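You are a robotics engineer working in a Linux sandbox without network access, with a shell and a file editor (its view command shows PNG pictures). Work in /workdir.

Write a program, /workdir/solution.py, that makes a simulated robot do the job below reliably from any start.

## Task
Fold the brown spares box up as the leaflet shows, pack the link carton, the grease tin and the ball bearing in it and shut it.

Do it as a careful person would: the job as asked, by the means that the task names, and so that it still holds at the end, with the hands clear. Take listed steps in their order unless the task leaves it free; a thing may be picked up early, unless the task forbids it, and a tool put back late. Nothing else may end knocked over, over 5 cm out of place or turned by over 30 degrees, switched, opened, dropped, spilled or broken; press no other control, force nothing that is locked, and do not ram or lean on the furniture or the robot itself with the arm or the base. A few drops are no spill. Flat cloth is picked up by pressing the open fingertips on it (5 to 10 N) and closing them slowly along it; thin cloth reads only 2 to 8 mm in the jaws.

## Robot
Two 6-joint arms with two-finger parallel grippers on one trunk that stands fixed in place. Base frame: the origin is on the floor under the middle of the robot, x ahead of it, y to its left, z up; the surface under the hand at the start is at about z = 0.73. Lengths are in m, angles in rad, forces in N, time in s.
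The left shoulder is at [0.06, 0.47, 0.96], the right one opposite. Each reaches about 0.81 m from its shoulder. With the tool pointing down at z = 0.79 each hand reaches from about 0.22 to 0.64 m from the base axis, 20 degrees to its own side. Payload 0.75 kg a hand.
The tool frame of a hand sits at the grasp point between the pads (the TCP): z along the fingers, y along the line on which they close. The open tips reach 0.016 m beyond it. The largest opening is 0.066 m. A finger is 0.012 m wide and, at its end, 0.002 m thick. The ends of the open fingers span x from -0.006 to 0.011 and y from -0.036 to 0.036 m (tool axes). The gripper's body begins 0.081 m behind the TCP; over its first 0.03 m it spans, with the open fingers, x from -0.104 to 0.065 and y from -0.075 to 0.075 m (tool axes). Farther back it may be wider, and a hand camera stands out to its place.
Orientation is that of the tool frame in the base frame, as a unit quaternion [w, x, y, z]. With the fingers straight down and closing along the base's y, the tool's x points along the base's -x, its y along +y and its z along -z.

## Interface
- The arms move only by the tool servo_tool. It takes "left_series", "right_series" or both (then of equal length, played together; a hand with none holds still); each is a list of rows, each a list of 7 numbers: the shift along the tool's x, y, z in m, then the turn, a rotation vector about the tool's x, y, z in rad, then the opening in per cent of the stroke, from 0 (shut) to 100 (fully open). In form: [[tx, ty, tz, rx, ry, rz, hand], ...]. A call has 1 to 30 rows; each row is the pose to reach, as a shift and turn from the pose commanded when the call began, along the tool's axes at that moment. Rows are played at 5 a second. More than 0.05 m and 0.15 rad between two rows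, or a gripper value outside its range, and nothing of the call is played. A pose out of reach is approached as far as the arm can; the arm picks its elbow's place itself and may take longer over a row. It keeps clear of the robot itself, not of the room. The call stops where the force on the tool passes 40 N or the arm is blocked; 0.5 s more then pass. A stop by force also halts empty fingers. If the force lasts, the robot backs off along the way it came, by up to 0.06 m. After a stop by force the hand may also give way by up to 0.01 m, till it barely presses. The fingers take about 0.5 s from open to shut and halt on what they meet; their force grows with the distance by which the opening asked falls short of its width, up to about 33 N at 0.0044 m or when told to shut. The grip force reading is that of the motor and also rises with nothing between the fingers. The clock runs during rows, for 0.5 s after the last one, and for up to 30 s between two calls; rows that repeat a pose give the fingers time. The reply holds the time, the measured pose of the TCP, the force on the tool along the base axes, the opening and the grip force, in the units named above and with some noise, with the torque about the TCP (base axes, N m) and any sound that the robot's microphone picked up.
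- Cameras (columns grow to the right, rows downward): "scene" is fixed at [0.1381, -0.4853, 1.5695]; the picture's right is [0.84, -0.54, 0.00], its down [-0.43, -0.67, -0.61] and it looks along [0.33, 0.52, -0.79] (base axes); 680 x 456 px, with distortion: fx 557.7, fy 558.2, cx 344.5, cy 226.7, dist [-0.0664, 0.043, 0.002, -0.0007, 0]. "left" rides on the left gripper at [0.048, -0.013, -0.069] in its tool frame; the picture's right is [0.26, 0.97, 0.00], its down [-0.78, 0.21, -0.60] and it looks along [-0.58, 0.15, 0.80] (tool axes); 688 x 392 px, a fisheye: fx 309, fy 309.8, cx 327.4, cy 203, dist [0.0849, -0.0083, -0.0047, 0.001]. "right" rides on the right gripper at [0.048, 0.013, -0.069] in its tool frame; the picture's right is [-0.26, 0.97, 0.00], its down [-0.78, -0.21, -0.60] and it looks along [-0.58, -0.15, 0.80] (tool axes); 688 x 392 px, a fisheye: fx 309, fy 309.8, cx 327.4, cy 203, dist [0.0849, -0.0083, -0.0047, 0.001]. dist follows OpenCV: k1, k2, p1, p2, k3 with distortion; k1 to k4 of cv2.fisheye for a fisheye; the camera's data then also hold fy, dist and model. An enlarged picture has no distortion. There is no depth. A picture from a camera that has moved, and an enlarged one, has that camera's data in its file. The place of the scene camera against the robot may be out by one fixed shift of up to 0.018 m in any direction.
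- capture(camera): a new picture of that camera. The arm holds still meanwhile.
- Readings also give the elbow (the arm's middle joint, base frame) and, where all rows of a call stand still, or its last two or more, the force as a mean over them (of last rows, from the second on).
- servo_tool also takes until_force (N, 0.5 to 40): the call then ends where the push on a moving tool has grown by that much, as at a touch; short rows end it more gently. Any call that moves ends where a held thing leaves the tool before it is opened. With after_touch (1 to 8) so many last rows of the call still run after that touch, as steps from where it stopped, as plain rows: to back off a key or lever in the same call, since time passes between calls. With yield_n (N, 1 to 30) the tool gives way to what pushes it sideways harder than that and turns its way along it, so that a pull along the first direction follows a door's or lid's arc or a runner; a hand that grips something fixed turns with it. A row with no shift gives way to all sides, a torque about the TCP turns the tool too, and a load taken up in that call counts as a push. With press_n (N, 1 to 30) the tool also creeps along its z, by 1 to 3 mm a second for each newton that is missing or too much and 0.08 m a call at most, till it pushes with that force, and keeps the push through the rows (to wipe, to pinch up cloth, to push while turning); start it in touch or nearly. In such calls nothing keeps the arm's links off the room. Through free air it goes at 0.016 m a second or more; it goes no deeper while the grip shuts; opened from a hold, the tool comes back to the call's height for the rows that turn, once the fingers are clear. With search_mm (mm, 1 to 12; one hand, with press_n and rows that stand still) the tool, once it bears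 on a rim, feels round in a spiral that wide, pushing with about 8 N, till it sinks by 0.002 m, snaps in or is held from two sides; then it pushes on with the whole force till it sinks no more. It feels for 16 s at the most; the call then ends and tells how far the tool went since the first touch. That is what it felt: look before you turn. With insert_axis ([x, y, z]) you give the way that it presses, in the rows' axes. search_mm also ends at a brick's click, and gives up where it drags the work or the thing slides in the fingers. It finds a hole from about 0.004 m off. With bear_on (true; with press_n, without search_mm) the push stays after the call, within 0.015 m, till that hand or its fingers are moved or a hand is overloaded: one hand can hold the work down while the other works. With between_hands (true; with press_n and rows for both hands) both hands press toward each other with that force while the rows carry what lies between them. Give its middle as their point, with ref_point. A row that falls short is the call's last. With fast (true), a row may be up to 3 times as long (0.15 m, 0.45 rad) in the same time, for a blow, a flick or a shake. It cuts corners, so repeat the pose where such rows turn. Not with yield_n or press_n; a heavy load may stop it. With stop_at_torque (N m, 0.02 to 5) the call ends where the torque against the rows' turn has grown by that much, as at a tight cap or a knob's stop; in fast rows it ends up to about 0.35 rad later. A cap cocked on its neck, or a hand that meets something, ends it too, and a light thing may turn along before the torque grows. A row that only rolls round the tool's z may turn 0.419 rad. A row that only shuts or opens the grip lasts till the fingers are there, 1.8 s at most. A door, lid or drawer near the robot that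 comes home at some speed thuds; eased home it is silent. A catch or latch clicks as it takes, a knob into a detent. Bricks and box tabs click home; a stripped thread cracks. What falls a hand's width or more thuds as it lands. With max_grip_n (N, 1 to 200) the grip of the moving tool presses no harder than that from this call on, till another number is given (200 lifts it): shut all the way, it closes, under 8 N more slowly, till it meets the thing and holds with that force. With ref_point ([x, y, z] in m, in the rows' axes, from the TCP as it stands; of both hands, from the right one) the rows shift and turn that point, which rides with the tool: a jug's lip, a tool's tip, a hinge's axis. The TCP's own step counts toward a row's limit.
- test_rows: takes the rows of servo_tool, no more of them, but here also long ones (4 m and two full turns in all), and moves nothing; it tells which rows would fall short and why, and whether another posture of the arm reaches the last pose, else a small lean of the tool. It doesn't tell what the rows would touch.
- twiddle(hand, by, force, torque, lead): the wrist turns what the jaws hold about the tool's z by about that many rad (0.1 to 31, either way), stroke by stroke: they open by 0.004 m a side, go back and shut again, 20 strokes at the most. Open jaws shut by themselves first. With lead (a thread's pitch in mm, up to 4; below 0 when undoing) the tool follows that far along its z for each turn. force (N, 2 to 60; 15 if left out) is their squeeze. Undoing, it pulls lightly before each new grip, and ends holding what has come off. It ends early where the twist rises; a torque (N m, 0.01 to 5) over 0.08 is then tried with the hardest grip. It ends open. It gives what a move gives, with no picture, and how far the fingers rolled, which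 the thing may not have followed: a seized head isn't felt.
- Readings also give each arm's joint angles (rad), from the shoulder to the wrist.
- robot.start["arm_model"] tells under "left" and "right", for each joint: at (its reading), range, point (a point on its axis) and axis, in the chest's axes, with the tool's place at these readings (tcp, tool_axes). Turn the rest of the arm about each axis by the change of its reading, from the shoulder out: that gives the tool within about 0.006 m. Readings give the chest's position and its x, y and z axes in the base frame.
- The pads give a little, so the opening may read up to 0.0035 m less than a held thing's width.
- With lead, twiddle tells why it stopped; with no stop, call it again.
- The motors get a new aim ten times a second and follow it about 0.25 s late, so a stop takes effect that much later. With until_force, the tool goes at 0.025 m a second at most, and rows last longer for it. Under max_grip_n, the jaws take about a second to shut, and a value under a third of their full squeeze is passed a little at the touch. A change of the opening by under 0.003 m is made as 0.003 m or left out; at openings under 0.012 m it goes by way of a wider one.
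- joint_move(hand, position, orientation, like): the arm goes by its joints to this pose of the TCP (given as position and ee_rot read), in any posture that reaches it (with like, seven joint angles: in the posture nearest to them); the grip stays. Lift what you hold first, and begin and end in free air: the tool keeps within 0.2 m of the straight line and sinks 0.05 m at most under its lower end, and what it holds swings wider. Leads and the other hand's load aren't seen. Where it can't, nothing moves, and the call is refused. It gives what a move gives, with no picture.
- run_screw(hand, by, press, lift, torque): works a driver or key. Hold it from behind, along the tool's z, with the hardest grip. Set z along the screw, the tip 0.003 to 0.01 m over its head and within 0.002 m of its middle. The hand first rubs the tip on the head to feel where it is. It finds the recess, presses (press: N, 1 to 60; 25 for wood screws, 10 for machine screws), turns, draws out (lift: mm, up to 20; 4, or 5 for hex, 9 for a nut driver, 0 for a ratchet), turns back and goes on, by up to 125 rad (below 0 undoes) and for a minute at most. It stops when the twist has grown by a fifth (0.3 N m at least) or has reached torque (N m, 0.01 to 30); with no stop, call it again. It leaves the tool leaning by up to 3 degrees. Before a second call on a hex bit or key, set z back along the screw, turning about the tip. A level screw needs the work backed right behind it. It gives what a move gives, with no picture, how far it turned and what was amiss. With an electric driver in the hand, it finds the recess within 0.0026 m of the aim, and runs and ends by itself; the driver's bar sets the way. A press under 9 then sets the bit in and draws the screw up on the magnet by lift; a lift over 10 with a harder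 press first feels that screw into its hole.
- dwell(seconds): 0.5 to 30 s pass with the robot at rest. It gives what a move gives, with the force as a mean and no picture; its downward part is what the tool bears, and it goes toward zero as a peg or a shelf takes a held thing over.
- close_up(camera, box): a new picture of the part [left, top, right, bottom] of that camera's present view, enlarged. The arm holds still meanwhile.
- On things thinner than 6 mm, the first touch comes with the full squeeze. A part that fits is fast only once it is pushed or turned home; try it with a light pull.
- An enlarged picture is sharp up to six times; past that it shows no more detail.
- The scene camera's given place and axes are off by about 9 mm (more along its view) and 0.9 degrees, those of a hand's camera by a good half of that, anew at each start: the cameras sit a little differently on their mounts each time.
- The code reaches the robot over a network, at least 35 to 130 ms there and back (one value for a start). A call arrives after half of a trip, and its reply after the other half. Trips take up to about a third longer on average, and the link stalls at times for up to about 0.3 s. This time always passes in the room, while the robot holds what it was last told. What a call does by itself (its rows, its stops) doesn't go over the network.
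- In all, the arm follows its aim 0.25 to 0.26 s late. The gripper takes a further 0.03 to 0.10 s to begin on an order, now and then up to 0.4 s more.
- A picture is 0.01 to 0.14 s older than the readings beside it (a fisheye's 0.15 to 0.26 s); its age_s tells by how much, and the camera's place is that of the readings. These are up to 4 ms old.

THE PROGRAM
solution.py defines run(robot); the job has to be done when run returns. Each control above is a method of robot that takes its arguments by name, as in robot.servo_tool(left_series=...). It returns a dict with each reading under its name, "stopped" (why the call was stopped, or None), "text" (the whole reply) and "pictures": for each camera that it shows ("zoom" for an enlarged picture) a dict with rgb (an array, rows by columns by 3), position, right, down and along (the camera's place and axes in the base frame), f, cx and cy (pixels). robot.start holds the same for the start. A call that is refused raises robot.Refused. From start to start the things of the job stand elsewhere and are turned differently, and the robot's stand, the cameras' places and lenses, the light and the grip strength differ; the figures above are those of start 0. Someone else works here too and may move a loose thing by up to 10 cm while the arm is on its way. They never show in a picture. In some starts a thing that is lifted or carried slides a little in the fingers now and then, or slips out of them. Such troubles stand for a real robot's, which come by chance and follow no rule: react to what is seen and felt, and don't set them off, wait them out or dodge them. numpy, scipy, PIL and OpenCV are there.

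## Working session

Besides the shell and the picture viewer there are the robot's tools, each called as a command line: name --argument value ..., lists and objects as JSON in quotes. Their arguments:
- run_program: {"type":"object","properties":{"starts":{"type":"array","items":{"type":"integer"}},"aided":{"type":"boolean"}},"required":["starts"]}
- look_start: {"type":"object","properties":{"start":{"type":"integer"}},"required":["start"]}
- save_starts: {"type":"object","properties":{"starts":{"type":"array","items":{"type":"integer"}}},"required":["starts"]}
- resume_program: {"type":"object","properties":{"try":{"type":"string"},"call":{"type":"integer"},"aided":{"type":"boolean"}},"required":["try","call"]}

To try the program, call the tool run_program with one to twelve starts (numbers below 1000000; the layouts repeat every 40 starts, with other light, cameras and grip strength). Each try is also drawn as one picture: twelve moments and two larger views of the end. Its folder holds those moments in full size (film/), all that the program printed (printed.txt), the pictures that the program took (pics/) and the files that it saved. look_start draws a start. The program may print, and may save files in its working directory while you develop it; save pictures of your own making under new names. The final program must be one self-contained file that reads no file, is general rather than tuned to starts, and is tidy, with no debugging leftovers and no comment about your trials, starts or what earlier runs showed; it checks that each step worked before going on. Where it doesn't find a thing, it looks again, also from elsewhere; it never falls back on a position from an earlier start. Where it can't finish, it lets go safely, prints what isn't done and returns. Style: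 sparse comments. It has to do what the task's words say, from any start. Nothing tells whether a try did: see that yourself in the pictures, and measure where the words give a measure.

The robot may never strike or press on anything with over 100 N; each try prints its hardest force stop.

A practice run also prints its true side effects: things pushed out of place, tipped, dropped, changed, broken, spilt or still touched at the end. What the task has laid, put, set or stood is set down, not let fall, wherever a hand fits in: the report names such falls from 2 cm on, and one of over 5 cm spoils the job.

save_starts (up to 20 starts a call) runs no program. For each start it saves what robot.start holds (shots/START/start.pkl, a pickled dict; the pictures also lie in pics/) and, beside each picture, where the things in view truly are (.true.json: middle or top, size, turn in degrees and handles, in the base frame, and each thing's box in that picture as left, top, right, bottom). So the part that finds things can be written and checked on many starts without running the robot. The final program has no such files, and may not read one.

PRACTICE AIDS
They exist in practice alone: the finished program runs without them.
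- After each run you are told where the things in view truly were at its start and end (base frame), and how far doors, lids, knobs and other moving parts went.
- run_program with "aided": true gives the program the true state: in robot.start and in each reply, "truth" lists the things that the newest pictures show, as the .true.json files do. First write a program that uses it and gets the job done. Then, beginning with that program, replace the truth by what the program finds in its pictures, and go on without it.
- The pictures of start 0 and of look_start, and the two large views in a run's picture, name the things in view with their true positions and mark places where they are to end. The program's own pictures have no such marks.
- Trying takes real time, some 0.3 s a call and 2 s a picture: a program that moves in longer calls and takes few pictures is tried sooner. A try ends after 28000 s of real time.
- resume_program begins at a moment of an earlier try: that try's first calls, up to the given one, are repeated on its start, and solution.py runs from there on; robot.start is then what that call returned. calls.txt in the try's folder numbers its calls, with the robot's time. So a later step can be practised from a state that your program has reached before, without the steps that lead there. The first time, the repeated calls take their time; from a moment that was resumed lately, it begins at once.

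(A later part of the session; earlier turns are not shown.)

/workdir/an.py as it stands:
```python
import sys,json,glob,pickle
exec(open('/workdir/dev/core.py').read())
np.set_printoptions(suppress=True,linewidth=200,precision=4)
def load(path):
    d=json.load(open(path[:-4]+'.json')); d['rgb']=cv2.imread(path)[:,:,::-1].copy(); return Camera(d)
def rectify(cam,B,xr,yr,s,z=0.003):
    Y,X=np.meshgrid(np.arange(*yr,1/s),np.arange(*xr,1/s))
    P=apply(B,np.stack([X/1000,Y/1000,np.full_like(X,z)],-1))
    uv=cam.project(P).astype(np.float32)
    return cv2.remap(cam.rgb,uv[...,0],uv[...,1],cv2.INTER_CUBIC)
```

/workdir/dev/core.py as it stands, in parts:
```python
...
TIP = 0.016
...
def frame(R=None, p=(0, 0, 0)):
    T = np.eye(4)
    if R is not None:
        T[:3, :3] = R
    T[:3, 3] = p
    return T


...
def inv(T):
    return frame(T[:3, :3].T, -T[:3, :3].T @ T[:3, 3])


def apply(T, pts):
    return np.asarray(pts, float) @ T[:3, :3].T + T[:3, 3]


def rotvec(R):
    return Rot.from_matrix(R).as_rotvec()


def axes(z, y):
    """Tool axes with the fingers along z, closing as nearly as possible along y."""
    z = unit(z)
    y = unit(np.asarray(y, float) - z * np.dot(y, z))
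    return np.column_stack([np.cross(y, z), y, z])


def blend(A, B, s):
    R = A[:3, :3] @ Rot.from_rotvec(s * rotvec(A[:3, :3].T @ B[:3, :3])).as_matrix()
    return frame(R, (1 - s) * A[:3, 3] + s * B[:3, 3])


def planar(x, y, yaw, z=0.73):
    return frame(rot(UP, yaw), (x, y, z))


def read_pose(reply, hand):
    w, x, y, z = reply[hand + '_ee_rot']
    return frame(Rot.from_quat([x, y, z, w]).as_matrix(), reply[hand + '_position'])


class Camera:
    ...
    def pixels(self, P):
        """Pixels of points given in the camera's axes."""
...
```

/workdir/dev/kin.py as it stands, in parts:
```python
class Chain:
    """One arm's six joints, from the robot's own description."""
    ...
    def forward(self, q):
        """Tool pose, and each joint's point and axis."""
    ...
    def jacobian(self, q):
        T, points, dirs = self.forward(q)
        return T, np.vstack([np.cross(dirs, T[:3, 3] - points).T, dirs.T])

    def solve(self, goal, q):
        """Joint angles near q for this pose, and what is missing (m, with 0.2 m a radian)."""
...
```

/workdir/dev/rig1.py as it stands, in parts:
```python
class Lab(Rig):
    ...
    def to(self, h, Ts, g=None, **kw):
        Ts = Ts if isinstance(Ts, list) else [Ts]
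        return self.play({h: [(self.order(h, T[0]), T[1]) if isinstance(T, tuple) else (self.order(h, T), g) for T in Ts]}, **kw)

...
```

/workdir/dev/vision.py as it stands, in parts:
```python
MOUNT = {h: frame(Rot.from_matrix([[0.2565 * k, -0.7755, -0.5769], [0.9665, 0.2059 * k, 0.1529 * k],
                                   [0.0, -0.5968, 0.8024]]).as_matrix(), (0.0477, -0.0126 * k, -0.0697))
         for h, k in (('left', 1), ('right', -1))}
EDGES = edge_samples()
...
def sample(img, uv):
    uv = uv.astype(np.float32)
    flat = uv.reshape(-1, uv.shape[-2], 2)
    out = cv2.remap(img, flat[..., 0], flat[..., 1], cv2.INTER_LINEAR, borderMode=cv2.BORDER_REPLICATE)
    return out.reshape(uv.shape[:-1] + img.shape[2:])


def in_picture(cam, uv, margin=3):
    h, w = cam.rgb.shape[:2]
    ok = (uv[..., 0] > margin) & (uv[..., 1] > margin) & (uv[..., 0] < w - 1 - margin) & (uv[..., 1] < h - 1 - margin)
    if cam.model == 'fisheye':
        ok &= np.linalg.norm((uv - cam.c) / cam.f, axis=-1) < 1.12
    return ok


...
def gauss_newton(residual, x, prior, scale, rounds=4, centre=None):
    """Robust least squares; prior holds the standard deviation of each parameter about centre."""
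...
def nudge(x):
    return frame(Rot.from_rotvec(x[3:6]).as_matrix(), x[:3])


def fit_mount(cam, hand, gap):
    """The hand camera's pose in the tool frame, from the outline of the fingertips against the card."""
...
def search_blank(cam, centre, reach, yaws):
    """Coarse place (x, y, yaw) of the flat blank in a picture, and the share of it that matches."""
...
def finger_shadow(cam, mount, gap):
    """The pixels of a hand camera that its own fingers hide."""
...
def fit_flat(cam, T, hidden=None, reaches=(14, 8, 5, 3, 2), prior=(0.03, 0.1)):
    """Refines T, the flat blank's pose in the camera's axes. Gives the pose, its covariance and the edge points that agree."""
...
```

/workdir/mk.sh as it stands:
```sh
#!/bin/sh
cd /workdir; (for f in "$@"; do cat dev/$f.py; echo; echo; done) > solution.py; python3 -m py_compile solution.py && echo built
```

```bash
cd /workdir; python3 -c "
exec(open('an.py').read()); exec(open('dev/kin.py').read())
for run in sorted(glob.glob('runs/*'))[-2:-1]:
    C=pickle.load(open(run+'/cal.pkl','rb')); s=pickle.load(open(run+'/start.pkl','rb'))
    for c in C[:18]+C[27:45]:
        ch=Chain(s,c['h']); q=np.array(c['q'])[ch.used]; F=ch.forward(q)[0]; M=c['M']; T=c['tool']
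        dq=np.linalg.solve(ch.jacobian(q)[1],np.r_[T[:3,3]-M[:3,3],rotvec(T[:3,:3]@M[:3,:3].T)])
        print(c['h'][0],c['n'],q.round(1),'fk',round(np.linalg.norm(F[:3,3]-M[:3,3])*1000,1),((T[:3,3]-M[:3,3])*1000).round(0),np.degrees(rotvec(T[:3,:3]@M[:3,:3].T)).round(1),'dq',np.degrees(dq).round(1))
"
```

```text
l 109 [0.8 0.3 1.6 0.  1.2 0.9] fk 0.4 [ 1.  1. -2.] [ 1.8 -1.9  0.8] dq [ 1.   0.2  0.1 -2.7 -0.3  2.8]
l 131 [1.  0.7 1.3 0.3 0.9 0.7] fk 0.5 [-1.  0. -4.] [ 2.  -1.   0.5] dq [ 0.9  0.6 -0.9 -3.   0.7  3. ]
l 137 [ 0.6  0.4  1.7  0.3  1.  -1. ] fk 0.3 [-2. -0. -3.] [ 2.3 -0.5  0.4] dq [ 1.1  0.3 -0.2 -2.6  0.1  3. ]
l 126 [ 0.3  0.6  1.7  0.8  1.2 -1.8] fk 0.5 [-6. -0. -4.] [ 2.4  0.9 -0.7] dq [ 0.9  0.1 -0.1 -2.2 -0.   2.4]
l 132 [ 0.7  0.3  1.9  0.5  0.9 -0.6] fk 0.4 [-3. -0. -4.] [ 2.1 -0.5  0.2] dq [ 1.2  0.3 -0.2 -2.6 -0.3  2.9]
l 122 [ 1.1  0.7  1.2 -0.2  1.2  1.1] fk 0.5 [ 1. -0. -2.] [ 1.  -2.3  0.8] dq [ 0.9  0.4 -0.  -2.8 -0.   2.5]
l 121 [ 1.1  0.4  1.9 -0.4  0.6  0.9] fk 0.5 [ 1. -2. -1.] [ 0.4 -1.6  0. ] dq [ 0.8  0.4 -0.1 -3.   0.   2.8]
l 142 [ 1.1  0.6  1.3 -0.1  1.3  1.2] fk 0.4 [ 2.  0. -1.] [ 1.3 -2.6  0.6] dq [ 0.9  0.3  0.  -2.7 -0.1  2.6]
l 134 [ 1.3  0.8  1.2 -0.8  0.8  3. ] fk 0.2 [-1. -3. -0.] [-0.1 -1.8  0.6] dq [ 0.8  0.9 -0.8 -2.9  0.9  2.6]
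l 132 [ 1.   0.4  1.7 -0.1  1.1  0.1] fk 0.4 [ 2. -1. -1.] [ 1.5 -2.1  0.5] dq [ 1.   0.6 -0.4 -2.6  0.3  2.8]
l 136 [ 1.2  1.1  0.6 -0.7  1.7  2. ] fk 0.3 [-1. -1.  3.] [ 0.1 -3.4  0.9] dq [ 0.8  0.5 -0.2 -2.7  0.5  2.4]
l 125 [ 0.9  0.5  1.4 -0.2  1.5  0.1] fk 0.3 [2. 0. 0.] [ 1.5 -2.4  0.6] dq [ 0.9  0.1  0.1 -2.3 -0.1  2.5]
l 187 [ 1.2  1.1  0.5 -0.7  1.4  2.9] fk 0.1 [-1. -1.  1.] [-0.  -2.5  1.6] dq [ 0.8  0.9 -0.8 -2.8  0.8  2.4]
l 159 [ 1.3  0.5  1.6 -0.5  1.4  0.2] fk 0.6 [ 2. -4.  1.] [ 0.2 -3.1  0.4] dq [ 0.9  0.9 -0.8 -2.5  0.7  2.6]
l 132 [0.7 0.8 1.  0.4 1.5 1. ] fk 0.7 [-2.  1. -5.] [ 2.7 -1.2  0.8] dq [ 0.9 -0.   0.3 -2.6 -0.4  2.3]
l 147 [ 1.3  1.1  0.5 -0.6  1.7  1.2] fk 0.7 [ 0. -1.  1.] [-0.  -3.1  1.3] dq [ 0.8  0.8 -0.7 -2.8  0.5  2.2]
l 162 [ 0.4  0.3  1.7  0.1  1.2 -1.2] fk 0.3 [-1.  1. -1.] [ 2.2 -0.5  0.8] dq [ 1.   0.1 -0.  -2.3  0.1  2.7]
l 125 [ 1.   0.3  1.9 -0.6  0.8 -0.2] fk 0.3 [ 1. -4.  1.] [ 0.5 -1.9  0.2] dq [ 1.1  0.5 -0.4 -2.9  0.7  3.1]
r 135 [ 1.   0.8  0.8 -0.   1.6  0.9] fk 0.1 [-5. 12. -3.] [-0.1 -4.9 -2.1] dq [ 2.6 -0.5  1.6 -4.1 -3.6  4.7]
r 135 [ 1.1  1.1  0.5 -0.   1.5  0.6] fk 0.5 [-7. 11. -3.] [ 0.9 -4.4 -2.1] dq [ 2.4 -1.7  4.1 -4.2 -5.1  4.4]
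r 133 [ 1.4  0.9  0.8 -0.7  1.1  1.1] fk 0.5 [-16.  16.   2.] [ 3.2 -2.9  0.5] dq [ 2.4  1.2 -1.  -4.4 -1.6  4.7]
r 142 [ 1.3  0.7  1.3 -0.4  0.8  2.4] fk 0.3 [-14.  15.   2.] [ 2.3 -2.4  0.5] dq [ 2.5  0.6 -0.3 -4.1 -1.8  4.9]
r 98 [1.  0.8 1.1 0.5 1.  0.8] fk 0.6 [-6.  4. -4.] [-0.7 -2.7 -1.8] dq [ 1.9 -1.1  2.2 -3.4 -3.7  3.6]
r 132 [1.  0.5 1.6 0.1 1.1 0.2] fk 0.7 [-4. 10. -3.] [-0.1 -4.2 -0.6] dq [ 2.6 -0.2  0.7 -3.7 -3.4  4.9]
r 140 [ 0.9  0.7  1.4  0.4  1.2 -0.8] fk 0.6 [-4.  7. -7.] [-1.5 -3.9 -1.1] dq [ 2.2 -0.4  1.1 -3.  -3.6  4. ]
r 133 [ 1.1  0.5  1.5 -0.4  0.7  1.5] fk 0.9 [-11.  16.   2.] [ 1.8 -3.   0.4] dq [ 2.6  0.3  0.2 -5.  -2.2  5.8]
r 168 [ 1.1  0.3  2.  -1.2  0.4  1.4] fk 0.8 [-21.  19.   1.] [ 2.2 -0.7  2.4] dq [ 3.2  0.4  0.3 -5.8 -0.8  7.2]
r 139 [1.  1.  0.6 0.3 1.7 0.4] fk 0.3 [-7.  9. -9.] [-0.7 -5.  -2.4] dq [ 2.4 -1.7  3.9 -4.  -5.4  3.6]
r 97 [ 0.9  0.4  1.9  1.1  0.5 -1.6] fk 0.4 [-34. -40.   3.] [-1.6 -2.9 -1.7] dq [ 1.7 -8.6 13.8  5.6 -6.7 -6.4]
r 159 [ 0.8  0.8  1.2  0.6  1.3 -0.9] fk 0.5 [-6.  6. -9.] [-2.  -3.7 -1.8] dq [ 2.2 -1.1  2.5 -3.  -4.8  3.4]
r 149 [0.9 0.6 1.3 0.2 1.6 0.3] fk 1.0 [-2.  8. -7.] [-1.2 -5.1 -1.2] dq [ 2.3 -0.7  1.6 -3.3 -4.   4.1]
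r 228 [ 0.7  0.3  1.9  0.7  0.9 -1. ] fk 0.9 [-5.  5. -7.] [-2.1 -2.8 -1.4] dq [ 2.6 -0.8  1.4 -2.8 -4.4  3.7]
r 186 [ 0.6  0.4  1.6  0.7  1.  -1.2] fk 0.5 [-6.  5. -6.] [-2.3 -2.5 -1.7] dq [ 2.3 -1.3  2.4 -2.8 -4.8  3.2]
r 147 [ 1.1  0.4  1.6 -0.4  0.8 -0.2] fk 0.4 [-9. 16.  2.] [ 2.3 -3.4  0.5] dq [ 2.8 -0.1  0.7 -4.5 -3.   5.6]
r 84 [ 0.7  0.7  1.3  0.6  0.9 -1. ] fk 0.4 [-24. -15.  18.] [-3.3 -3.6 -3.4] dq [ 2.4 -8.9 11.2 -5.5 -6.6  5.1]
r 123 [ 1.   0.8  1.  -0.3  1.2 -0.6] fk 1.2 [-5. 14.  0.] [ 1.5 -4.3 -0.2] dq [ 2.2 -0.6  1.7 -3.6 -3.7  4.5]
```

```bash
cd /workdir; cat > t2.py <<'EOF'
exec(open('an.py').read()); exec(open('dev/model.py').read()); exec(open('dev/vision.py').read()); exec(open('dev/kin.py').read())
from scipy.optimize import least_squares
def grav(ch,q):
    T,P,A=ch.forward(q)
    ms=[(1,0.8,P[1]*.3+P[2]*.7),(2,0.5,(P[2]+P[3])/2),(3,0.4,(P[3]+P[4])/2),(4,0.15,(P[4]+P[5])/2),(5,0.7,apply(T,[-0.02,0,-0.095]))]
    return np.array([sum(np.dot(A[i],np.cross(c-P[i],[0,0,-9.81*m])) for j,m,c in ms if j>=i) for i in range(6)])
for run,B0 in zip(sorted(glob.glob('runs/008*')),[planar(.383,.051,5),planar(.421,.032,-1)]):
    C=[c for c in pickle.load(open(run+'/cal.pkl','rb')) if c['n']>100]; s=pickle.load(open(run+'/start.pkl','rb'))
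    ch={h:Chain(s,h) for h in('left','right')}
    for c in C:
        k=ch[c['h']]; c['q6']=k.solve(c['M'],np.array(c['q'])[k.used])[0]; c['g']=grav(k,c['q6']); c['J']=k.jacobian(c['q6'])[1]
        c['tau']=c['J'].T@np.r_[c['F'],c['tq']]
        c['W']=np.linalg.cholesky(np.linalg.inv(c['cov']*2+np.diag([3e-4]*3+[1e-3]*3)**2)).T
    for mode in ['o','om','omg','omgs','omgf']:
        def pred(x,c):
            y=x[3:33] if c['h']=='left' else x[33:]
            q=c['q6']+y[:6]+y[12:18]*c['g']+y[18:24]*np.tanh(c['g']/0.05)+y[24:30]*np.tanh(c['tau']/np.array([.5,.5,.3,.05,.05,.02]))
            B=B0@planar(x[0],x[1],np.degrees(x[2]),0); E=c['mount']@nudge(y[6:12])
            tool=ch[c['h']].forward(q)[0]
            return B,E,tool
        def res(x):
            out=[]
            for c in C:
                B,E,tool=pred(x,c); D=inv(c['T'])@inv(tool@E)@B
                out.append(c['W']@np.r_[D[:3,3],rotvec(D[:3,:3])])
            return np.concatenate(out+[x/pr])
        e=1e-7
        p1=np.r_[[0.05]*6,[0.001]*3 if 'm' in mode else [e]*3,[0.005]*3 if 'm' in mode else [e]*3,[e,.003,.005,.02,.02,.05] if 'g' in mode else [e]*6,[0.01 if 's' in mode else e]*6,[0.01 if 'f' in mode else e]*6]
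        pr=np.r_[0.0004,0.0004,0.006,p1,p1]
        r=least_squares(lambda z:res(z*pr),np.zeros(63),loss='soft_l1',max_nfev=6); x=r.x*pr
        er={'left':[],'right':[]}
        for c in C:
            B,E,tool=pred(x,c); er[c['h']].append((B@inv(c['T'])@inv(E))[:3,3]-tool[:3,3])
        print(run[-7:],mode,round(r.cost),[(np.median(np.abs(v),0)*1480).round(1) for v in er.values()])
        if len(mode)>=3:
          for y in (x[3:33],x[33:]): print('    o',np.degrees(y[:6]).round(1),'m',(y[6:9]*1000).round(1),np.degrees(y[9:12]).round(1),'g',np.degrees(y[12:18]).round(2),np.degrees(y[18:24]+y[24:30]).round(2))
EOF
time python3 t2.py
```

```text
_start0 o 958 [array([0.9, 2.2, 1. ]), array([8.8, 3.2, 2.2])]
_start0 om 948 [array([0.9, 2.1, 1. ]), array([8.7, 3.2, 2.1])]
_start0 omg 751 [array([0.9, 1.4, 0.8]), array([3.7, 1.8, 3.5])]
    o [ 0.7  0.6 -0.4 -2.2  0.5  2.1] m [-0.   0.   0.1] [-0.  0. -0.] g [ 0.    0.   -0.03 -0.17 -0.02  0.03] [ 0. -0.  0. -0.  0.  0.]
    o [ 1.9  0.   0.2 -3.3 -2.3  3.7] m [ 0. -0. -0.] [-0. -0.  0.] g [-0.   -0.01 -0.01  0.15 -0.13  0.08] [ 0.  0.  0.  0. -0.  0.]
_start0 omgs 1577 [array([3.9, 4.6, 1.2]), array([13.4,  4.6,  4. ])]
    o [ 0.3  0.3 -0.2 -2.3  0.3  1.9] m [-0. -0.  0.] [ 0.  0. -0.] g [-0.   -0.   -0.01 -0.03 -0.01  0.02] [ 0.    0.01 -0.01 -0.02  0.    0.01]
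    o [ 0.7  0.3 -0.4 -1.7 -1.8  1.6] m [ 0. -0.  0.] [-0. -0.  0.] g [-0.    0.   -0.02  0.08 -0.06  0.05] [ 0.    0.01 -0.02  0.07 -0.07  0.03]
_start0 omgf 866 [array([1.8, 2.7, 0.8]), array([7.2, 2.2, 2.2])]
    o [ 0.6  0.5 -0.3 -2.3  0.5  2.1] m [-0.  0.  0.] [-0.  0. -0.] g [ 0.    0.   -0.02 -0.07 -0.02  0.02] [ 0.02 -0.03  0.02  0.01  0.02  0.02]
    o [ 1.4  0.2 -0.1 -2.4 -2.3  2.8] m [ 0. -0.  0.] [ 0. -0.  0.] g [-0.   -0.01 -0.02  0.14 -0.09  0.09] [-0.    0.05  0.02  0.    0.04 -0.01]
start12 o 1340 [array([4.1, 5.9, 4.3]), array([4.4, 3.8, 2.1])]
start12 om 1377 [array([4.3, 5.8, 4.8]), array([4.4, 3.8, 2.1])]
start12 omg 1968 [array([ 5.1,  6.9, 10.2]), array([4.3, 4.7, 2.3])]
    o [-0.4 -0.7 -0.1  2.8 -1.   0.7] m [-0. -0. -0.] [-0. -0. -0.] g [-0.   -0.02 -0.    0.04  0.03  0.03] [-0. -0. -0.  0.  0.  0.]
    o [ 0.3 -0.2 -0.1  0.8 -1.7 -1.9] m [ 0. -0. -0.] [-0.  0. -0.] g [-0.   -0.   -0.   -0.01 -0.02  0.01] [-0. -0. -0.  0. -0.  0.]
start12 omgs 1746 [array([5. , 5.2, 8.7]), array([5. , 4.2, 2.2])]
    o [-0.5 -0.7 -0.1  2.9 -0.9  0.8] m [ 0. -0. -0.] [-0. -0. -0.] g [ 0.   -0.01  0.    0.04  0.02  0.03] [-0.   -0.03 -0.    0.06  0.02  0.02]
    o [ 0.2 -0.2 -0.1  0.8 -1.7 -1.9] m [ 0. -0. -0.] [-0.  0. -0.] g [-0.   -0.    0.   -0.01 -0.02  0.01] [-0.   -0.01 -0.    0.   -0.    0.  ]
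start12 omgf 2073 [array([ 3.7,  9.4, 10.2]), array([4.3, 5. , 2.1])]
    o [-0.1 -0.7 -0.2  2.7 -1.2  0.9] m [-0. -0. -0.] [-0. -0. -0.] g [ 0.   -0.02 -0.01  0.04  0.02  0.03] [-0.04 -0.01 -0.04  0.   -0.02  0.01]
    o [ 0.3 -0.1 -0.2  0.8 -1.7 -1.8] m [ 0. -0. -0.] [-0.  0. -0.] g [ 0.    0.   -0.   -0.01 -0.02  0.01] [-0.05  0.01  0.    0.01  0.02  0.02]
real	0m35.086s
user	0m39.662s
sys	0m0.075s
```

```bash
cd /workdir; python3 - <<'EOF'
s=open('t2.py').read()
s=s.replace("return np.concatenate(out+[x/pr])","return np.concatenate(out)")
s=s.replace("r=least_squares(lambda z:res(z*pr),np.zeros(63),loss='soft_l1',max_nfev=6); x=r.x*pr","x=np.zeros(63)\n        for sc in (10,4,2,1.5): x,_=gauss_newton(res,x,pr,sc,2)\n        cost=np.log1p(res(x)**2).sum()")
s=s.replace("round(r.cost)","round(cost)").replace("e=1e-7","e=1e-5")
open('t2.py','w').write(s)
EOF
time python3 t2.py
```

```text
_start0 o 452 [array([1.8, 1.3, 1. ]), array([4. , 1.5, 1.2])]
_start0 om 309 [array([1.6, 1.4, 0.8]), array([2. , 0.7, 0.8])]
_start0 omg 294 [array([1.5, 1.1, 0.9]), array([1.8, 0.7, 0.9])]
    o [ 0.5  0.4 -0.1 -2.2  0.4  2.5] m [-1.1  0.1  1. ] [-0.1  0.1  0.1] g [ 0.   -0.   -0.07 -0.21  0.19 -0.65] [0. 0. 0. 0. 0. 0.]
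    o [ 1.8 -0.1 -0.1 -3.2 -2.6  3.6] m [ 1.8 -1.1 -0.2] [-0.4 -0.3 -0.3] g [ 0.    0.04  0.01  0.12 -0.05  0.79] [ 0. -0. -0. -0. -0. -0.]
_start0 omgs 292 [array([1.5, 1.1, 0.9]), array([1.7, 0.6, 1. ])]
    o [ 0.5  0.4 -0.  -2.2  0.4  2.5] m [-1.  0.  1.] [-0.1  0.1  0.1] g [ 0.    0.   -0.09 -0.33  0.14 -0.89] [ 0.    0.01 -0.    0.05  0.02  0.03]
    o [ 1.8 -0.1 -0.  -3.2 -2.6  3.6] m [ 1.8 -1.1 -0.2] [-0.4 -0.3 -0.3] g [ 0.    0.04  0.01  0.25 -0.12  0.58] [ 0.   -0.01 -0.   -0.04  0.02  0.01]
_start0 omgf 290 [array([1.5, 1. , 0.9]), array([1.9, 0.7, 1.1])]
    o [ 0.6  0.3  0.  -2.2  0.4  2.4] m [-1.   0.   1.1] [-0.1  0.1  0.1] g [ 0.    0.   -0.09 -0.2   0.3   0.07] [ 0.    0.03 -0.02  0.    0.03  0.03]
    o [ 1.9 -0.1 -0.2 -3.2 -2.6  3.7] m [ 1.8 -1.1 -0.4] [-0.4 -0.3 -0.3] g [ 0.    0.04  0.04  0.06 -0.06  0.93] [ 0.02 -0.01  0.02 -0.01 -0.05 -0.03]
start12 o 452 [array([1.9, 1.6, 1.2]), array([1.9, 0.8, 1. ])]
start12 om 349 [array([1.3, 1.1, 0.7]), array([0.9, 0.7, 0.6])]
start12 omg 290 [array([1. , 1.5, 0.8]), array([0.7, 0.8, 0.7])]
    o [-0.7 -1.3  1.   3.  -2.   0.4] m [-0.4 -1.9  0.5] [-0.3 -0.1 -0. ] g [ 0.    0.03  0.03  0.77  0.31 -0.98] [-0. -0. -0. -0.  0.  0.]
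    o [-0.1 -1.   0.6  1.5 -2.5 -3.1] m [ 0.8 -1.  -0.5] [-0.4 -0.1 -0.2] g [ 0.    0.05  0.09  0.24 -0.06 -0.58] [ 0. -0.  0.  0.  0. -0.]
start12 omgs 286 [array([1. , 1.4, 0.7]), array([0.7, 0.8, 0.7])]
    o [-0.7 -1.2  0.9  2.9 -1.9  0.4] m [-0.4 -1.9  0.5] [-0.3 -0.1 -0. ] g [ 0.    0.03  0.04  0.26 -0.15 -0.55] [-0.   -0.05  0.04  0.16  0.1  -0.  ]
    o [-0.1 -0.9  0.5  1.5 -2.5 -3.1] m [ 0.8 -1.  -0.5] [-0.4 -0.1 -0.2] g [ 0.    0.05  0.09  0.2  -0.07 -0.09] [ 0.   -0.04  0.02  0.01  0.   -0.04]
start12 omgf 283 [array([0.9, 1.4, 0.8]), array([0.7, 0.8, 0.7])]
    o [-0.7 -1.2  1.   3.  -1.9  0.4] m [-0.4 -1.9  0.4] [-0.3 -0.1 -0. ] g [ 0.    0.03  0.03  0.81  0.31 -1.02] [-0.02 -0.03  0.01 -0.05 -0.01  0.  ]
    o [-0.1 -0.9  0.6  1.5 -2.5 -3.1] m [ 0.9 -1.  -0.5] [-0.4 -0.1 -0.2] g [ 0.    0.04  0.08  0.23 -0.08 -0.35] [ 0.   -0.01  0.01  0.01  0.01 -0.05]
real	0m52.320s
user	1m0.588s
sys	0m0.053s
```

```bash
cd /workdir
cat > dev/rig.py <<'EOF'
HANDS = ('left', 'right')
STROKE = 0.066
DOWN = np.array([0.0, 0.0, -1.0])


class Trouble(Exception):
    pass


class Arm:
    """Turns true poses of a hand into the poses that its readings and orders use, and back."""

    def __init__(self, start, hand):
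        self.hand = hand
        self.chain = Chain(start, hand)
        self.offset = np.zeros(6)
        self.mount = MOUNT[hand]
        self.bias = np.zeros(3)
        self.read(start)
        self.cmd, self.q_cmd = read_pose(start, hand), self.q
        self.grip = self.gap

    def read(self, reply):
        h = self.hand
        self.q = self.chain.solve(read_pose(reply, h), np.array(reply[h + '_joint angles'])[self.chain.used])[0]
        self.gap = reply[h + '_finger_gap']
        self.force = np.array(reply[h + '_force'])

    def pose(self):
        return self.chain.forward(self.q + self.offset)[0]

    def aim(self):
        """The true pose that the hand was last sent to."""
        T = self.chain.forward(self.q_cmd + self.offset)[0]
        T[:3, 3] -= self.bias
        return T

    def order(self, T, q):
        q, miss = self.chain.solve(frame(T[:3, :3], T[:3, 3] + self.bias), q + self.offset)
        if miss > 0.004:
            raise Trouble(f'the {self.hand} hand cannot reach {T[:3, 3].round(3)}')
        return self.chain.forward(q - self.offset)[0], q - self.offset


class Rig:
    def __init__(self, robot):
        self.robot = robot
        self.arms = {h: Arm(robot.start, h) for h in HANDS}
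        self.scene = Camera(robot.start['pictures']['scene'])
        self.scene_pose = self.scene.T
        self.reply = robot.start

    def take(self, reply):
        self.reply = reply
        for arm in self.arms.values():
            arm.read(reply)

    def play(self, paths, step=0.03, turn=0.12, hold=0, **options):
        """Moves the hands through lists of (true pose, opening in m) of equal length."""
        rows = {h: [(self.arms[h].aim(), self.arms[h].grip)] for h in paths}
        for goals in zip(*paths.values()):
            n = 1
            for h, (B, _) in zip(paths, goals):
                A = rows[h][-1][0]
                n = max(n, np.linalg.norm(A[:3, 3] - B[:3, 3]) / step, np.linalg.norm(rotvec(A[:3, :3].T @ B[:3, :3])) / turn)
            n = int(np.ceil(n - 0.02))
            for h, (B, gap) in zip(paths, goals):
                A, was = rows[h][-1]
                gap = was if gap is None else gap
                rows[h] += [(blend(A, B, k / n), was + (gap - was) * k / n) for k in range(1, n + 1)]
        orders = {}
        for h in paths:
            q, orders[h] = self.arms[h].q_cmd, []
            for T, gap in rows[h][1:]:
                C, q = self.arms[h].order(T, q)
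                orders[h].append((C, q, gap))
            orders[h] += orders[h][-1:] * hold
        for first in range(0, len(orders[h]), 30):
            series = {}
            for h in paths:
                steps = [(inv(self.arms[h].cmd) @ C, gap) for C, _, gap in orders[h][first:first + 30]]
                series[h + '_series'] = [[*D[:3, 3].tolist(), *rotvec(D[:3, :3]).tolist(), float(np.clip(100 * gap / STROKE, 0, 100))]
                                         for D, gap in steps]
            reply = self.robot.servo_tool(**series, **options)
            for h in paths:
                arm = self.arms[h]
                arm.cmd, arm.q_cmd, arm.grip = orders[h][first:first + 30][-1]
            self.take(reply)
            if reply['stopped']:
                for h in paths:
                    arm = self.arms[h]
                    arm.cmd, arm.q_cmd = read_pose(reply, h), arm.q
                raise Trouble(reply['stopped'])

    def move(self, hand, *goals, gap=None, **options):
        self.play({hand: [g if isinstance(g, tuple) else (g, gap) for g in goals]}, **options)

    def settle(self, hand, T, gap=None, tolerance=0.0012, tries=3, **options):
        """Goes to a pose in free air and takes out the arm's lag and sag."""
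        arm = self.arms[hand]
        self.move(hand, T, gap=gap, **options)
        for _ in range(tries):
            miss = T[:3, 3] - arm.pose()[:3, 3]
            if np.linalg.norm(miss) < tolerance:
                break
            arm.bias = np.clip(arm.bias + 0.8 * miss, -0.012, 0.012)
            self.move(hand, T)

    def hand_picture(self, hand):
        cam = Camera(self.robot.capture(camera=hand)['pictures'][hand])
        arm = self.arms[hand]
        cam.T = arm.pose() @ arm.mount
        return cam

    def scene_picture(self, centre=None, width=None):
        """The scene camera's picture, or the part of it that shows this width round a point."""
        if centre is None:
            cam = Camera(self.robot.capture(camera='scene')['pictures']['scene'])
        else:
            rows, cols = self.scene.rgb.shape[:2]
            u, v = self.scene.pixels(apply(inv(self.scene_pose), centre))
            w = min(width * self.scene.f[0] / np.linalg.norm(self.scene_pose[:3, 3] - centre), cols) / 2
            h = w * rows / cols
            u, v = np.clip(u, w, cols - w), np.clip(v, h, rows - h)
            box = [int(u - w), int(v - h), int(u + w), int(v + h)]
            cam = Camera(self.robot.close_up(camera='scene', box=box)['pictures']['zoom'])
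        cam.T = self.scene_pose
        return cam
EOF
cat > dev/calib.py <<'EOF'
PARK = {h: frame(axes(DOWN, [0, 1, 0]), [0.27, 0.52 * k, 1.0]) for h, k in zip(HANDS, (1, -1))}


def yaw_of(T):
    return np.degrees(np.arctan2(T[1, 0], T[0, 0]))


def view_poses(arm, box, count):
    """Reachable poses in free air that show the hand camera much of the blank, with the wrist's angles well spread."""
    rng = np.random.default_rng(0)
    cam = arm.lens
    hidden = finger_shadow(cam, arm.mount, STROKE).astype(np.float32)
    outline = apply(box, np.column_stack([EDGES[1] / 1000, np.zeros(len(EDGES[1]))]))
    body = [[x, y, z] for x in (-0.105, 0.065) for y in (-0.075, 0.075) for z in (-0.08, -0.13)] + [[0, 0, -0.24]]
    found = []
    for _ in range(4000):
        roll = rng.uniform(-1.6, 1.6)
        R = axes([rng.uniform(-0.5, 0.8), rng.uniform(-0.9, 0.9), -1], [np.sin(roll), np.cos(roll), 0])
        T = frame(R, [rng.uniform(0.25, 0.5), box[1, 3] + rng.uniform(-0.22, 0.3), rng.uniform(0.82, 0.92)])
        P = apply(T, body)
        if (P[:, 0].min() < 0.2 and P[:, 2].min() < 0.88) or P[:, 0].max() > 0.55:
            continue
        if np.linalg.norm(apply(T, [0, 0, -0.2]) - arm.chain.shoulder) > 0.58:
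            continue
        uv = cam.pixels(apply(inv(T @ arm.mount), outline))
        if np.sum(in_picture(cam, uv, 25) & (sample(hidden, uv[None])[0] < 0.5)) < 140:
            continue
        q, miss = arm.chain.solve(T, arm.q)
        if miss < 1e-3 and q[4] > 0.55 and abs(q[3]) < 1.0 and abs(q[5]) < 2.3:
            found.append((T, q))
            if len(found) == 50:
                break
    if len(found) < count:
        raise Trouble(f'the {arm.hand} hand finds no good views of the blank')
    Q = np.array([q for _, q in found]) * [2, 1.5, 1, 1.2, 1, 0.6]
    chosen = [int(np.argmin(np.linalg.norm(Q - Q.mean(0), axis=1)))]
    while len(chosen) < count:
        chosen.append(int(np.argmax(np.linalg.norm(Q[:, None] - Q[chosen], axis=2).min(1))))
    return [found[i][0] for i in chosen[:1] + sorted(chosen[1:], key=lambda i: Q[i, 5])]


def solve_calibration(rig, views, mounts, box):
    """Joint offsets, camera mounts and the blank's place that explain all views of it."""
    views = [v for v in views if v['points'] >= 60]

    def unpack(x):
        parts = {h: (x[3 + 12 * i:9 + 12 * i], mounts[h] @ nudge(x[9 + 12 * i:15 + 12 * i])) for i, h in enumerate(HANDS)}
        return box @ planar(x[0], x[1], np.degrees(x[2]), 0), parts

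    def residual(x):
        B, parts = unpack(x)
        out = []
        for v in views:
            offset, mount = parts[v['hand']]
            D = inv(v['T']) @ inv(rig.arms[v['hand']].chain.forward(v['q'] + offset)[0] @ mount) @ B
            out.append(v['weight'] @ np.r_[D[:3, 3], cv2.Rodrigues(D[:3, :3])[0][:, 0]])
        return np.concatenate(out)

    prior = np.r_[0.03, 0.03, 0.05, ([0.025, 0.02, 0.02, 0.05, 0.05, 0.05] + [0.001] * 3 + [0.005] * 3) * 2]
    x = np.zeros(27)
    for scale in (12, 4, 2):
        x, _ = gauss_newton(residual, x, prior, scale, 2)
    B, parts = unpack(x)
    for h, (offset, mount) in parts.items():
        rig.arms[h].offset, rig.arms[h].mount = offset, mount
    for v, r in zip(views, residual(x).reshape(-1, 6)):
        v['miss'] = np.linalg.norm(r)
    return B


def fit_view(rig, view, box, search):
    arm, cam = rig.arms[view['hand']], view['cam']
    cam.T = arm.chain.forward(view['q'] + arm.offset)[0] @ arm.mount
    hidden = finger_shadow(cam, arm.mount, STROKE)
    if search:
        place, _ = search_blank(cam, box[:2, 3], 0.07, yaw_of(box) + np.arange(-8, 9, 2))
        T, cov, n = fit_flat(cam, inv(cam.T) @ planar(*place), hidden)
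    else:
        T, cov, n = fit_flat(cam, inv(cam.T) @ box, hidden, (5, 3, 2))
    if n >= view.get('points', 0) * 0.9:
        view.update(T=T, points=n, miss=np.inf)
        if n:
            view['weight'] = np.linalg.cholesky(np.linalg.inv(2 * cov + np.diag([3e-4] * 3 + [1e-3] * 3) ** 2)).T


def calibrate(rig):
    """Finds the blank and learns from it where the hands and the cameras truly are."""
    rig.play({h: [(PARK[h], STROKE)] for h in HANDS}, step=0.045)
    cam = rig.scene_picture()
    place, score = search_blank(cam, (0.42, 0.1), 0.25, range(-40, 41, 2))
    if score < 0.3:
        raise Trouble('the blank is not in view')
    box = planar(*place)
    views, mounts = [], dict(MOUNT)
    for h in HANDS:
        arm = rig.arms[h]
        arm.lens = Camera(rig.robot.start['pictures'][h])
        fits = []
        for T in view_poses(arm, box, 8):
            rig.move(h, T, step=0.045, turn=0.14, hold=1)
            view = dict(hand=h, cam=rig.hand_picture(h), q=arm.q)
            if not fits or max(f[1] for f in fits) < 0.97:
                fits.append(fit_mount(view['cam'], h, arm.gap))
                arm.mount = mounts[h] = max(fits, key=lambda f: f[1])[0]
            fit_view(rig, view, box, True)
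            views.append(view)
        rig.move(h, PARK[h], step=0.045, turn=0.14)
    for _ in range(2):
        box = solve_calibration(rig, views, mounts, box)
        for view in views:
            fit_view(rig, view, box, False)
    box = solve_calibration(rig, views, mounts, box)
    cam = rig.scene_picture(apply(box, [0, 0.07, 0]), 0.7)
    place, _ = search_blank(cam, box[:2, 3], 0.08, yaw_of(box) + np.arange(-4, 5, 2))
    T, _, n = fit_flat(cam, inv(cam.T) @ planar(*place), prior=(0.02, 0.02))
    rig.scene_pose = box @ inv(T)
    rig.views = [(v['hand'][0], v['points'], round(v['miss'], 1)) for v in views] + [n]
    return box
EOF
cat > dev/lab.py <<'EOF'
import pickle, time, os
SHORT = lambda n: n.replace('brown spares box ', '').replace('left', 'L').replace('right', 'R').replace(' ', '')
np.set_printoptions(suppress=True, linewidth=200)

class Spy:
    """Development wrapper: counts calls and keeps the truth."""
    def __init__(self, robot):
        self._r, self.start, self.n, self.truth, self.log, self.seen = robot, robot.start, 0, {}, [], []
        self.Refused = robot.Refused
        self._note(robot.start, 'start', {})
    def _note(self, r, name, kw):
        if r.get('truth'):
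            self.seen = r['truth']
            for t in r['truth']: self.truth[t['name']] = t
        self.log.append((self.n, name, kw, {k: v for k, v in r.items() if k != 'pictures'}))
    def __getattr__(self, name):
        def call(**kw):
            r = getattr(self._r, name)(**kw); self.n += 1; self._note(r, name, kw)
            for line in r['text'].split('\n'):
                if 'sound' in line.lower() or 'heard' in line.lower(): print('  SOUND', self.n, line[:150])
            return r
        return call

class Lab(Rig):
    def checkpoint(self, name):
        d = {k: v for k, v in self.__dict__.items() if k not in ('robot', 'reply', 'arms', 'scene')}
        d['_arms'] = {h: {k: (v.__dict__ if k in ('chain', 'lens') else v) for k, v in a.__dict__.items()} for h, a in self.arms.items()}
        d['_scene'], d['_n'], d['_truth'] = self.scene.__dict__, self.robot.n, self.robot.truth
        pickle.dump(d, open(f'ck_{name}.pkl', 'wb')); print('checkpoint', name, 'call', self.robot.n)
    @classmethod
    def restore(cls, robot, path):
        d = pickle.load(open(path, 'rb')); g = cls.__new__(cls)
        def mk(c, dd):
            o = c.__new__(c); o.__dict__.update(dd); return o
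        g.__dict__.update({k: v for k, v in d.items() if k[0] != '_'})
        g.robot, g.reply, g.scene = Spy(robot), robot.start, mk(Camera, d['_scene'])
        g.robot.n = d['_n']; g.robot.truth = {**d['_truth'], **g.robot.truth}
        g.arms = {h: mk(Arm, {k: mk(Chain, v) if k == 'chain' else mk(Camera, v) if k == 'lens' else v for k, v in a.items()}) for h, a in d['_arms'].items()}
        return g
    def dump(self):
        pickle.dump(self.robot.log, open('log.pkl', 'wb'))
    def true_box(self):
        b = self.robot.truth['brown spares box']
        return planar(b['centre'][0], b['centre'][1], b['yaw'])
    def tool(self, p, z, y, k=0, gap=0.0):
        R = axes(z, y)
        return self.box @ frame(R, np.array(p, float) / 1000 - R @ [0.0033, k * gap / 2, TIP])
    def tip(self, h, k=0):
        a = self.arms[h]
        return (apply(inv(self.box) @ a.pose(), [0.0033, k * a.gap / 2, TIP]) * 1000).round(1)
    def state(self, tag, h=None, k=0, size=0.4, at=(0, -40, 30)):
        self.scene_picture(apply(self.box, np.array(at) / 1000), size)
        b = inv(self.box) @ self.true_box()
        ang = ' '.join(f"{SHORT(t['name'])}={t['now']:.0f}" for t in self.robot.seen if 'now' in t and abs(t['now']) > 0.5)
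        print(tag, '' if h is None else f"tip {self.tip(h, k)} F {self.arms[h].force} gap {self.arms[h].gap * 1000:.0f}", '|', ang,
              '| box', (b[:2, 3] * 1000).round(0), round(yaw_of(b)), round(self.robot.truth['brown spares box']['centre'][2] * 1000 - 731), self.robot.truth['brown spares box']['tilt'])
EOF
cat > dev/e5.py <<'EOF'
def run(robot):
    g = Lab(Spy(robot))
    g.box = calibrate(g)
    print(g.views); print(g.box[:2, 3], yaw_of(g.box))
    for a in g.arms.values(): print(np.degrees(a.offset).round(1))
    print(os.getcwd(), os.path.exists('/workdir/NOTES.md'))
    g.checkpoint('cal')
EOF
./mk.sh core model vision kin rig calib lab e5
```

```text
built
```

run_program --starts '[12]' --aided true

```text
start 12: the program ran to its end; ended at 54 s after 37 calls; force stops 0; side effects: none; picture: runs/009_start12/film.png
truly, at the start (base frame, m): brown spares box middle [0.421, 0.032, 0.731], turned -1.0 degrees; link carton middle [0.562, -0.223, 0.739], turned -148.0 degrees; brown spares box inside top [0.421, 0.034, 0.733], turned -1.0 degrees; grease tin middle [0.316, -0.218, 0.739], turned 109.0 degrees; ball bearing middle [0.461, -0.201, 0.739], turned -28.0 degrees; brown spares box left side middle [0.314, 0.034, 0.731], turned to 0.0 degrees (shut 90.0, open 0.0); brown spares box left back ear middle [0.316, 0.145, 0.731], turned to 0.0 degrees (shut 90.0, open 0.0); brown spares box back wall middle [0.423, 0.144, 0.731], turned to -0.0 degrees (shut 90.0, open 0.0); wheel fork middle [0.404, -0.439, 0.751], turned -88.0 degrees; brown spares box left front ear middle [0.312, -0.078, 0.731], turned to -0.0 degrees (shut 90.0, open 0.0); brown spares box left lid wing middle [0.329, 0.255, 0.731], turned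 to 0.0 degrees (shut 90.0, open 0.0); brown spares box inner wall middle [0.417, -0.136, 0.731], turned to 0.0 degrees (shut 90.0, open 0.0); brown spares box front wall middle [0.418, -0.08, 0.731], turned to -0.0 degrees (shut 90.0, open 0.0); brown spares box lid middle [0.425, 0.25, 0.731], turned to 0.0 degrees (shut 90.0, open 0.0); wheel fork middle [0.274, -0.437, 0.751], turned -92.0 degrees; wheel fork middle [0.404, -0.509, 0.751], turned -93.0 degrees
truly, at the end (base frame, m): brown spares box middle [0.421, 0.032, 0.731], turned -1.0 degrees; link carton middle [0.562, -0.223, 0.739], turned -148.0 degrees; brown spares box inside top [0.421, 0.034, 0.733], turned -1.0 degrees; grease tin middle [0.316, -0.218, 0.739], turned 109.0 degrees; ball bearing middle [0.461, -0.201, 0.739], turned -28.0 degrees; wheel fork middle [0.274, -0.511, 0.751], turned -87.0 degrees; wheel fork middle [0.274, -0.437, 0.751], turned -92.0 degrees; wheel fork middle [0.404, -0.509, 0.751], turned -93.0 degrees; polish bottle middle [0.4, 0.668, 0.77], turned -90.0 degrees; wheel fork middle [0.404, -0.439, 0.751], turned -88.0 degrees; felt wheel middle [0.322, 0.704, 0.739], turned 90.0 degrees; compound bar middle [0.405, 0.739, 0.766], turned -98.0 degrees; brown spares box lid flap middle [0.427, 0.352, 0.731], turned to 0.0 degrees (shut 90.0, open 0.0); brown spares box left lid wing middle [0.329, 0.255, 0.731], turned to 0.0 degrees (shut 90.0, open 0.0); felt wheel middle [0.322, 0.787, 0.739], turned 90.0 degrees; compound bar middle [0.405, 0.807, 0.766], turned -84.0 degrees
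truly, parts that move: brown spares box left side turns from 90 (shut) to 0 (open) degrees: 0 at the start, 0 to 0 on the way, 0 at the end; brown spares box left back ear turns from 90 (shut) to 0 (open) degrees: 0 at the start, 0 to 0 on the way, 0 at the end; brown spares box back wall turns from 90 (shut) to 0 (open) degrees: -0 at the start, -0 to -0 on the way, -0 at the end; brown spares box left front ear turns from 90 (shut) to 0 (open) degrees: -0 at the start, -0 to -0 on the way, -0 at the end; brown spares box left lid wing turns from 90 (shut) to 0 (open) degrees: 0 at the start, 0 to 0 on the way, 0 at the end; brown spares box inner wall turns from 90 (shut) to 0 (open) degrees: 0 at the start, 0 to 0 on the way, 0 at the end; brown spares box front wall turns from 90 (shut) to 0 (open) degrees: -0 at the start, -0 to -0 on the way, -0 at the end; brown spares box lid turns from 90 (shut) to 0 (open) degrees: 0 at the start, 0 to 0 on the way, 0 at the end
[('l', 150, np.float64(5.1)), ('l', 176, np.float64(4.4)), ('l', 160, np.float64(6.2)), ('l', 122, np.float64(1.5)), ('l', 154, np.float64(5.1)), ('l', 157, np.float64(3.0)), ('l', 197, np.float64(5.9)), ('l', 171, np.float64(8.2)), ('r', 142, np.float64(3.9)), ('r', 228, np.float64(2.3)), ('r', 139, np.float64(4.1)), ('r', 149, np.float64(3.7)), ('r', 148, np.float64(2.4)), ('r', 136, np.float64(7.4)), ('r', 169, np.float64(6.4)), ('r', 135, np.float64(8.2)), 279]
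[0.42871095 0.03220124] -0.9334522351455488
[-1.1 -0.2  0.   2.8 -1.8 -0.1]
[-0.5  0.1  0.1  1.5 -2.5 -3.5]
/workdir/runs/009_start12 True
checkpoint cal call 37
```

```bash
cd /workdir; python3 - <<'EOF'
s=open('dev/lab.py').read()
s=s.replace("        return planar(b['centre'][0], b['centre'][1], b['yaw'])","        return getattr(self, 'gauge', np.eye(4)) @ planar(b['centre'][0], b['centre'][1], b['yaw'])")
s=s.replace("        return g\n","        if not hasattr(g, 'gauge'): g.gauge = g.box @ inv(g.true_box())\n        return g\n")
open('dev/lab.py','w').write(s)
EOF
cat > dev/e6.py <<'EOF'
def run(robot):
    g = Lab.restore(robot, '/workdir/runs/009_start12/ck_cal.pkl')
    zl, yl = [0.2, -0.4, -1], [1, 0.5, 0]
    g.move('left', g.tool([0, 20, 100], zl, yl))
    g.settle('left', g.tool([0, 20, 15], zl, yl))
    for z in (5, -4):
        g.move('left', g.tool([0, 20, z], zl, yl), hold=2); print(z, g.tip('left'), g.arms['left'].force)
    a = np.radians(50)
    zr, yr = [0, np.sin(a), -np.cos(a)], [0, np.cos(a), np.sin(a)]
    P = lambda y, z: g.tool([-45, y, z], zr, yr, -1, 0.066)
    g.move('right', P(-200, 100))
    g.settle('right', P(-200, 12))
    for z in (4, 1, -2):
        g.move('right', P(-200, z), hold=2); print(z, g.tip('right', -1), g.arms['right'].force)
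    g.checkpoint('a')
    for y, z in ((-192, -2), (-186, -2), (-180, -2), (-178, 6), (-172, 14), (-160, 22)):
        g.move('right', P(y, z), step=0.003, hold=1)
        g.state(f'{y},{z}', 'right', -1, 0.3, (0, -140, 20))
    g.move('right', P(-220, 40)); g.state('end')
EOF
./mk.sh core model vision kin rig calib lab e6
```

```text
built
```

resume_program --try "009_start12" --call 37 --aided true

```text
start 12: the program ran to its end; ended at 84 s after 28 calls; force stops 0; side effects: spares box is still touched; picture: runs/010_start12/film.png
truly, at the start (base frame, m): brown spares box middle [0.421, 0.032, 0.731], turned -1.0 degrees; link carton middle [0.562, -0.223, 0.739], turned -148.0 degrees; brown spares box inside top [0.421, 0.034, 0.733], turned -1.0 degrees; grease tin middle [0.316, -0.218, 0.739], turned 109.0 degrees; ball bearing middle [0.461, -0.201, 0.739], turned -28.0 degrees; brown spares box left side middle [0.314, 0.034, 0.731], turned to 0.0 degrees (shut 90.0, open 0.0); brown spares box left back ear middle [0.316, 0.145, 0.731], turned to 0.0 degrees (shut 90.0, open 0.0); brown spares box back wall middle [0.423, 0.144, 0.731], turned to -0.0 degrees (shut 90.0, open 0.0); wheel fork middle [0.404, -0.439, 0.751], turned -88.0 degrees; brown spares box left front ear middle [0.312, -0.078, 0.731], turned to -0.0 degrees (shut 90.0, open 0.0); brown spares box left lid wing middle [0.329, 0.255, 0.731], turned to 0.0 degrees (shut 90.0, open 0.0); brown spares box inner wall middle [0.417, -0.136, 0.731], turned to 0.0 degrees (shut 90.0, open 0.0); brown spares box front wall middle [0.418, -0.08, 0.731], turned to -0.0 degrees (shut 90.0, open 0.0); brown spares box lid middle [0.425, 0.25, 0.731], turned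 to 0.0 degrees (shut 90.0, open 0.0); wheel fork middle [0.274, -0.437, 0.751], turned -92.0 degrees; wheel fork middle [0.404, -0.509, 0.751], turned -93.0 degrees
truly, at the end (base frame, m): brown spares box middle [0.428, 0.036, 0.731], turned -3.0 degrees; link carton middle [0.562, -0.223, 0.739], turned -148.0 degrees; brown spares box inside top [0.428, 0.038, 0.733], turned -3.0 degrees; grease tin middle [0.316, -0.218, 0.739], turned 109.0 degrees; ball bearing middle [0.461, -0.201, 0.739], turned -28.0 degrees; brown spares box inner wall middle [0.419, -0.132, 0.734], turned to 1.3 degrees (shut 90.0, open 0.0); brown spares box back wall middle [0.434, 0.148, 0.731], turned to 0.0 degrees (shut 90.0, open 0.0); brown spares box left side middle [0.321, 0.042, 0.732], turned to 0.0 degrees (shut 90.0, open 0.0); brown spares box wall top middle [0.42, -0.104, 0.732], turned to 1.2 degrees (shut 90.0, open 0.0); brown spares box right side middle [0.534, 0.03, 0.732], turned to 0.0 degrees (shut 90.0, open 0.0); brown spares box front wall middle [0.422, -0.076, 0.732], turned to 0.7 degrees (shut 90.0, open 0.0); brown spares box left front ear middle [0.315, -0.07, 0.732], turned to 0.0 degrees (shut 90.0, open 0.0); brown spares box left back ear middle [0.328, 0.153, 0.732], turned to 0.0 degrees (shut 90.0, open 0.0); brown spares box right back ear middle [0.54, 0.141, 0.732], turned to 0.0 degrees (shut 90.0, open 0.0); brown spares box right front ear middle [0.528, -0.082, 0.732], turned to 0.0 degrees (shut 90.0, open 0.0); brown spares box lid middle [0.44, 0.254, 0.732], turned to -0.0 degrees (shut 90.0, open 0.0)
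truly, parts that move: brown spares box left side turns from 90 (shut) to 0 (open) degrees: 0 at the start, 0 to 0 on the way, 0 at the end; brown spares box left back ear turns from 90 (shut) to 0 (open) degrees: 0 at the start, 0 to 0 on the way, 0 at the end; brown spares box back wall turns from 90 (shut) to 0 (open) degrees: -0 at the start, -0 to -0 on the way, 0 at the end; brown spares box left front ear turns from 90 (shut) to 0 (open) degrees: -0 at the start, -0 to -0 on the way, 0 at the end; brown spares box left lid wing turns from 90 (shut) to 0 (open) degrees: 0 at the start, 0 to 0 on the way, 0 at the end; brown spares box inner wall turns from 90 (shut) to 0 (open) degrees: 0 at the start, 0 to 1.3 on the way, 1.3 at the end; brown spares box front wall turns from 90 (shut) to 0 (open) degrees: -0 at the start, -0 to 0.7 on the way, 0.7 at the end; brown spares box lid turns from 90 (shut) to 0 (open) degrees: 0 at the start, 0 to 0 on the way, -0 at the end
5 [-0.7 19.4  5.7] [-1.1  1.5  4.7]
-4 [ 1.2 16.8  5.7] [-5.2  6.6 15.8]
4 [ -43.6 -199.5    5. ] [ 0.5 -1.   1. ]
1 [ -45.3 -200.1    0.8] [-0.8 -1.7  3.3]
-2 [ -45.2 -200.1    0.7] [-2.4 -5.4  9. ]
checkpoint a call 51
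-192,-2 tip [ -44.7 -200.2    0.6] F [ -8.8 -12.2  16. ] gap 65 |  | box [ 3. -5.] 0 0 0
-186,-2 tip [ -37.6 -197.     0.7] F [ -4.  -10.3  12.2] gap 66 |  | box [ 3. -4.] 0 0 0
-180,-2 tip [ -33.1 -194.1    0.8] F [ -4.1 -13.3  14.4] gap 66 |  | box [ 5. -1.] 0 0 0
-178,6 tip [ -33.6 -194.1    0.7] F [ 0.3 -9.1  5.5] gap 66 |  | box [ 5. -1.] 0 0 0
-172,14 tip [ -36.9 -194.     0.5] F [  0.6 -10.1   0.6] gap 66 |  | box [ 5. -1.] 0 0 0
-160,22 tip [ -40.7 -186.9    1.5] F [ -0.5 -11.6  -2.7] gap 66 |  | box [7. 4.] -2 0 0
end  | innerwall=1 walltop=1 frontwall=1 | box [7. 4.] -2 0 0
```

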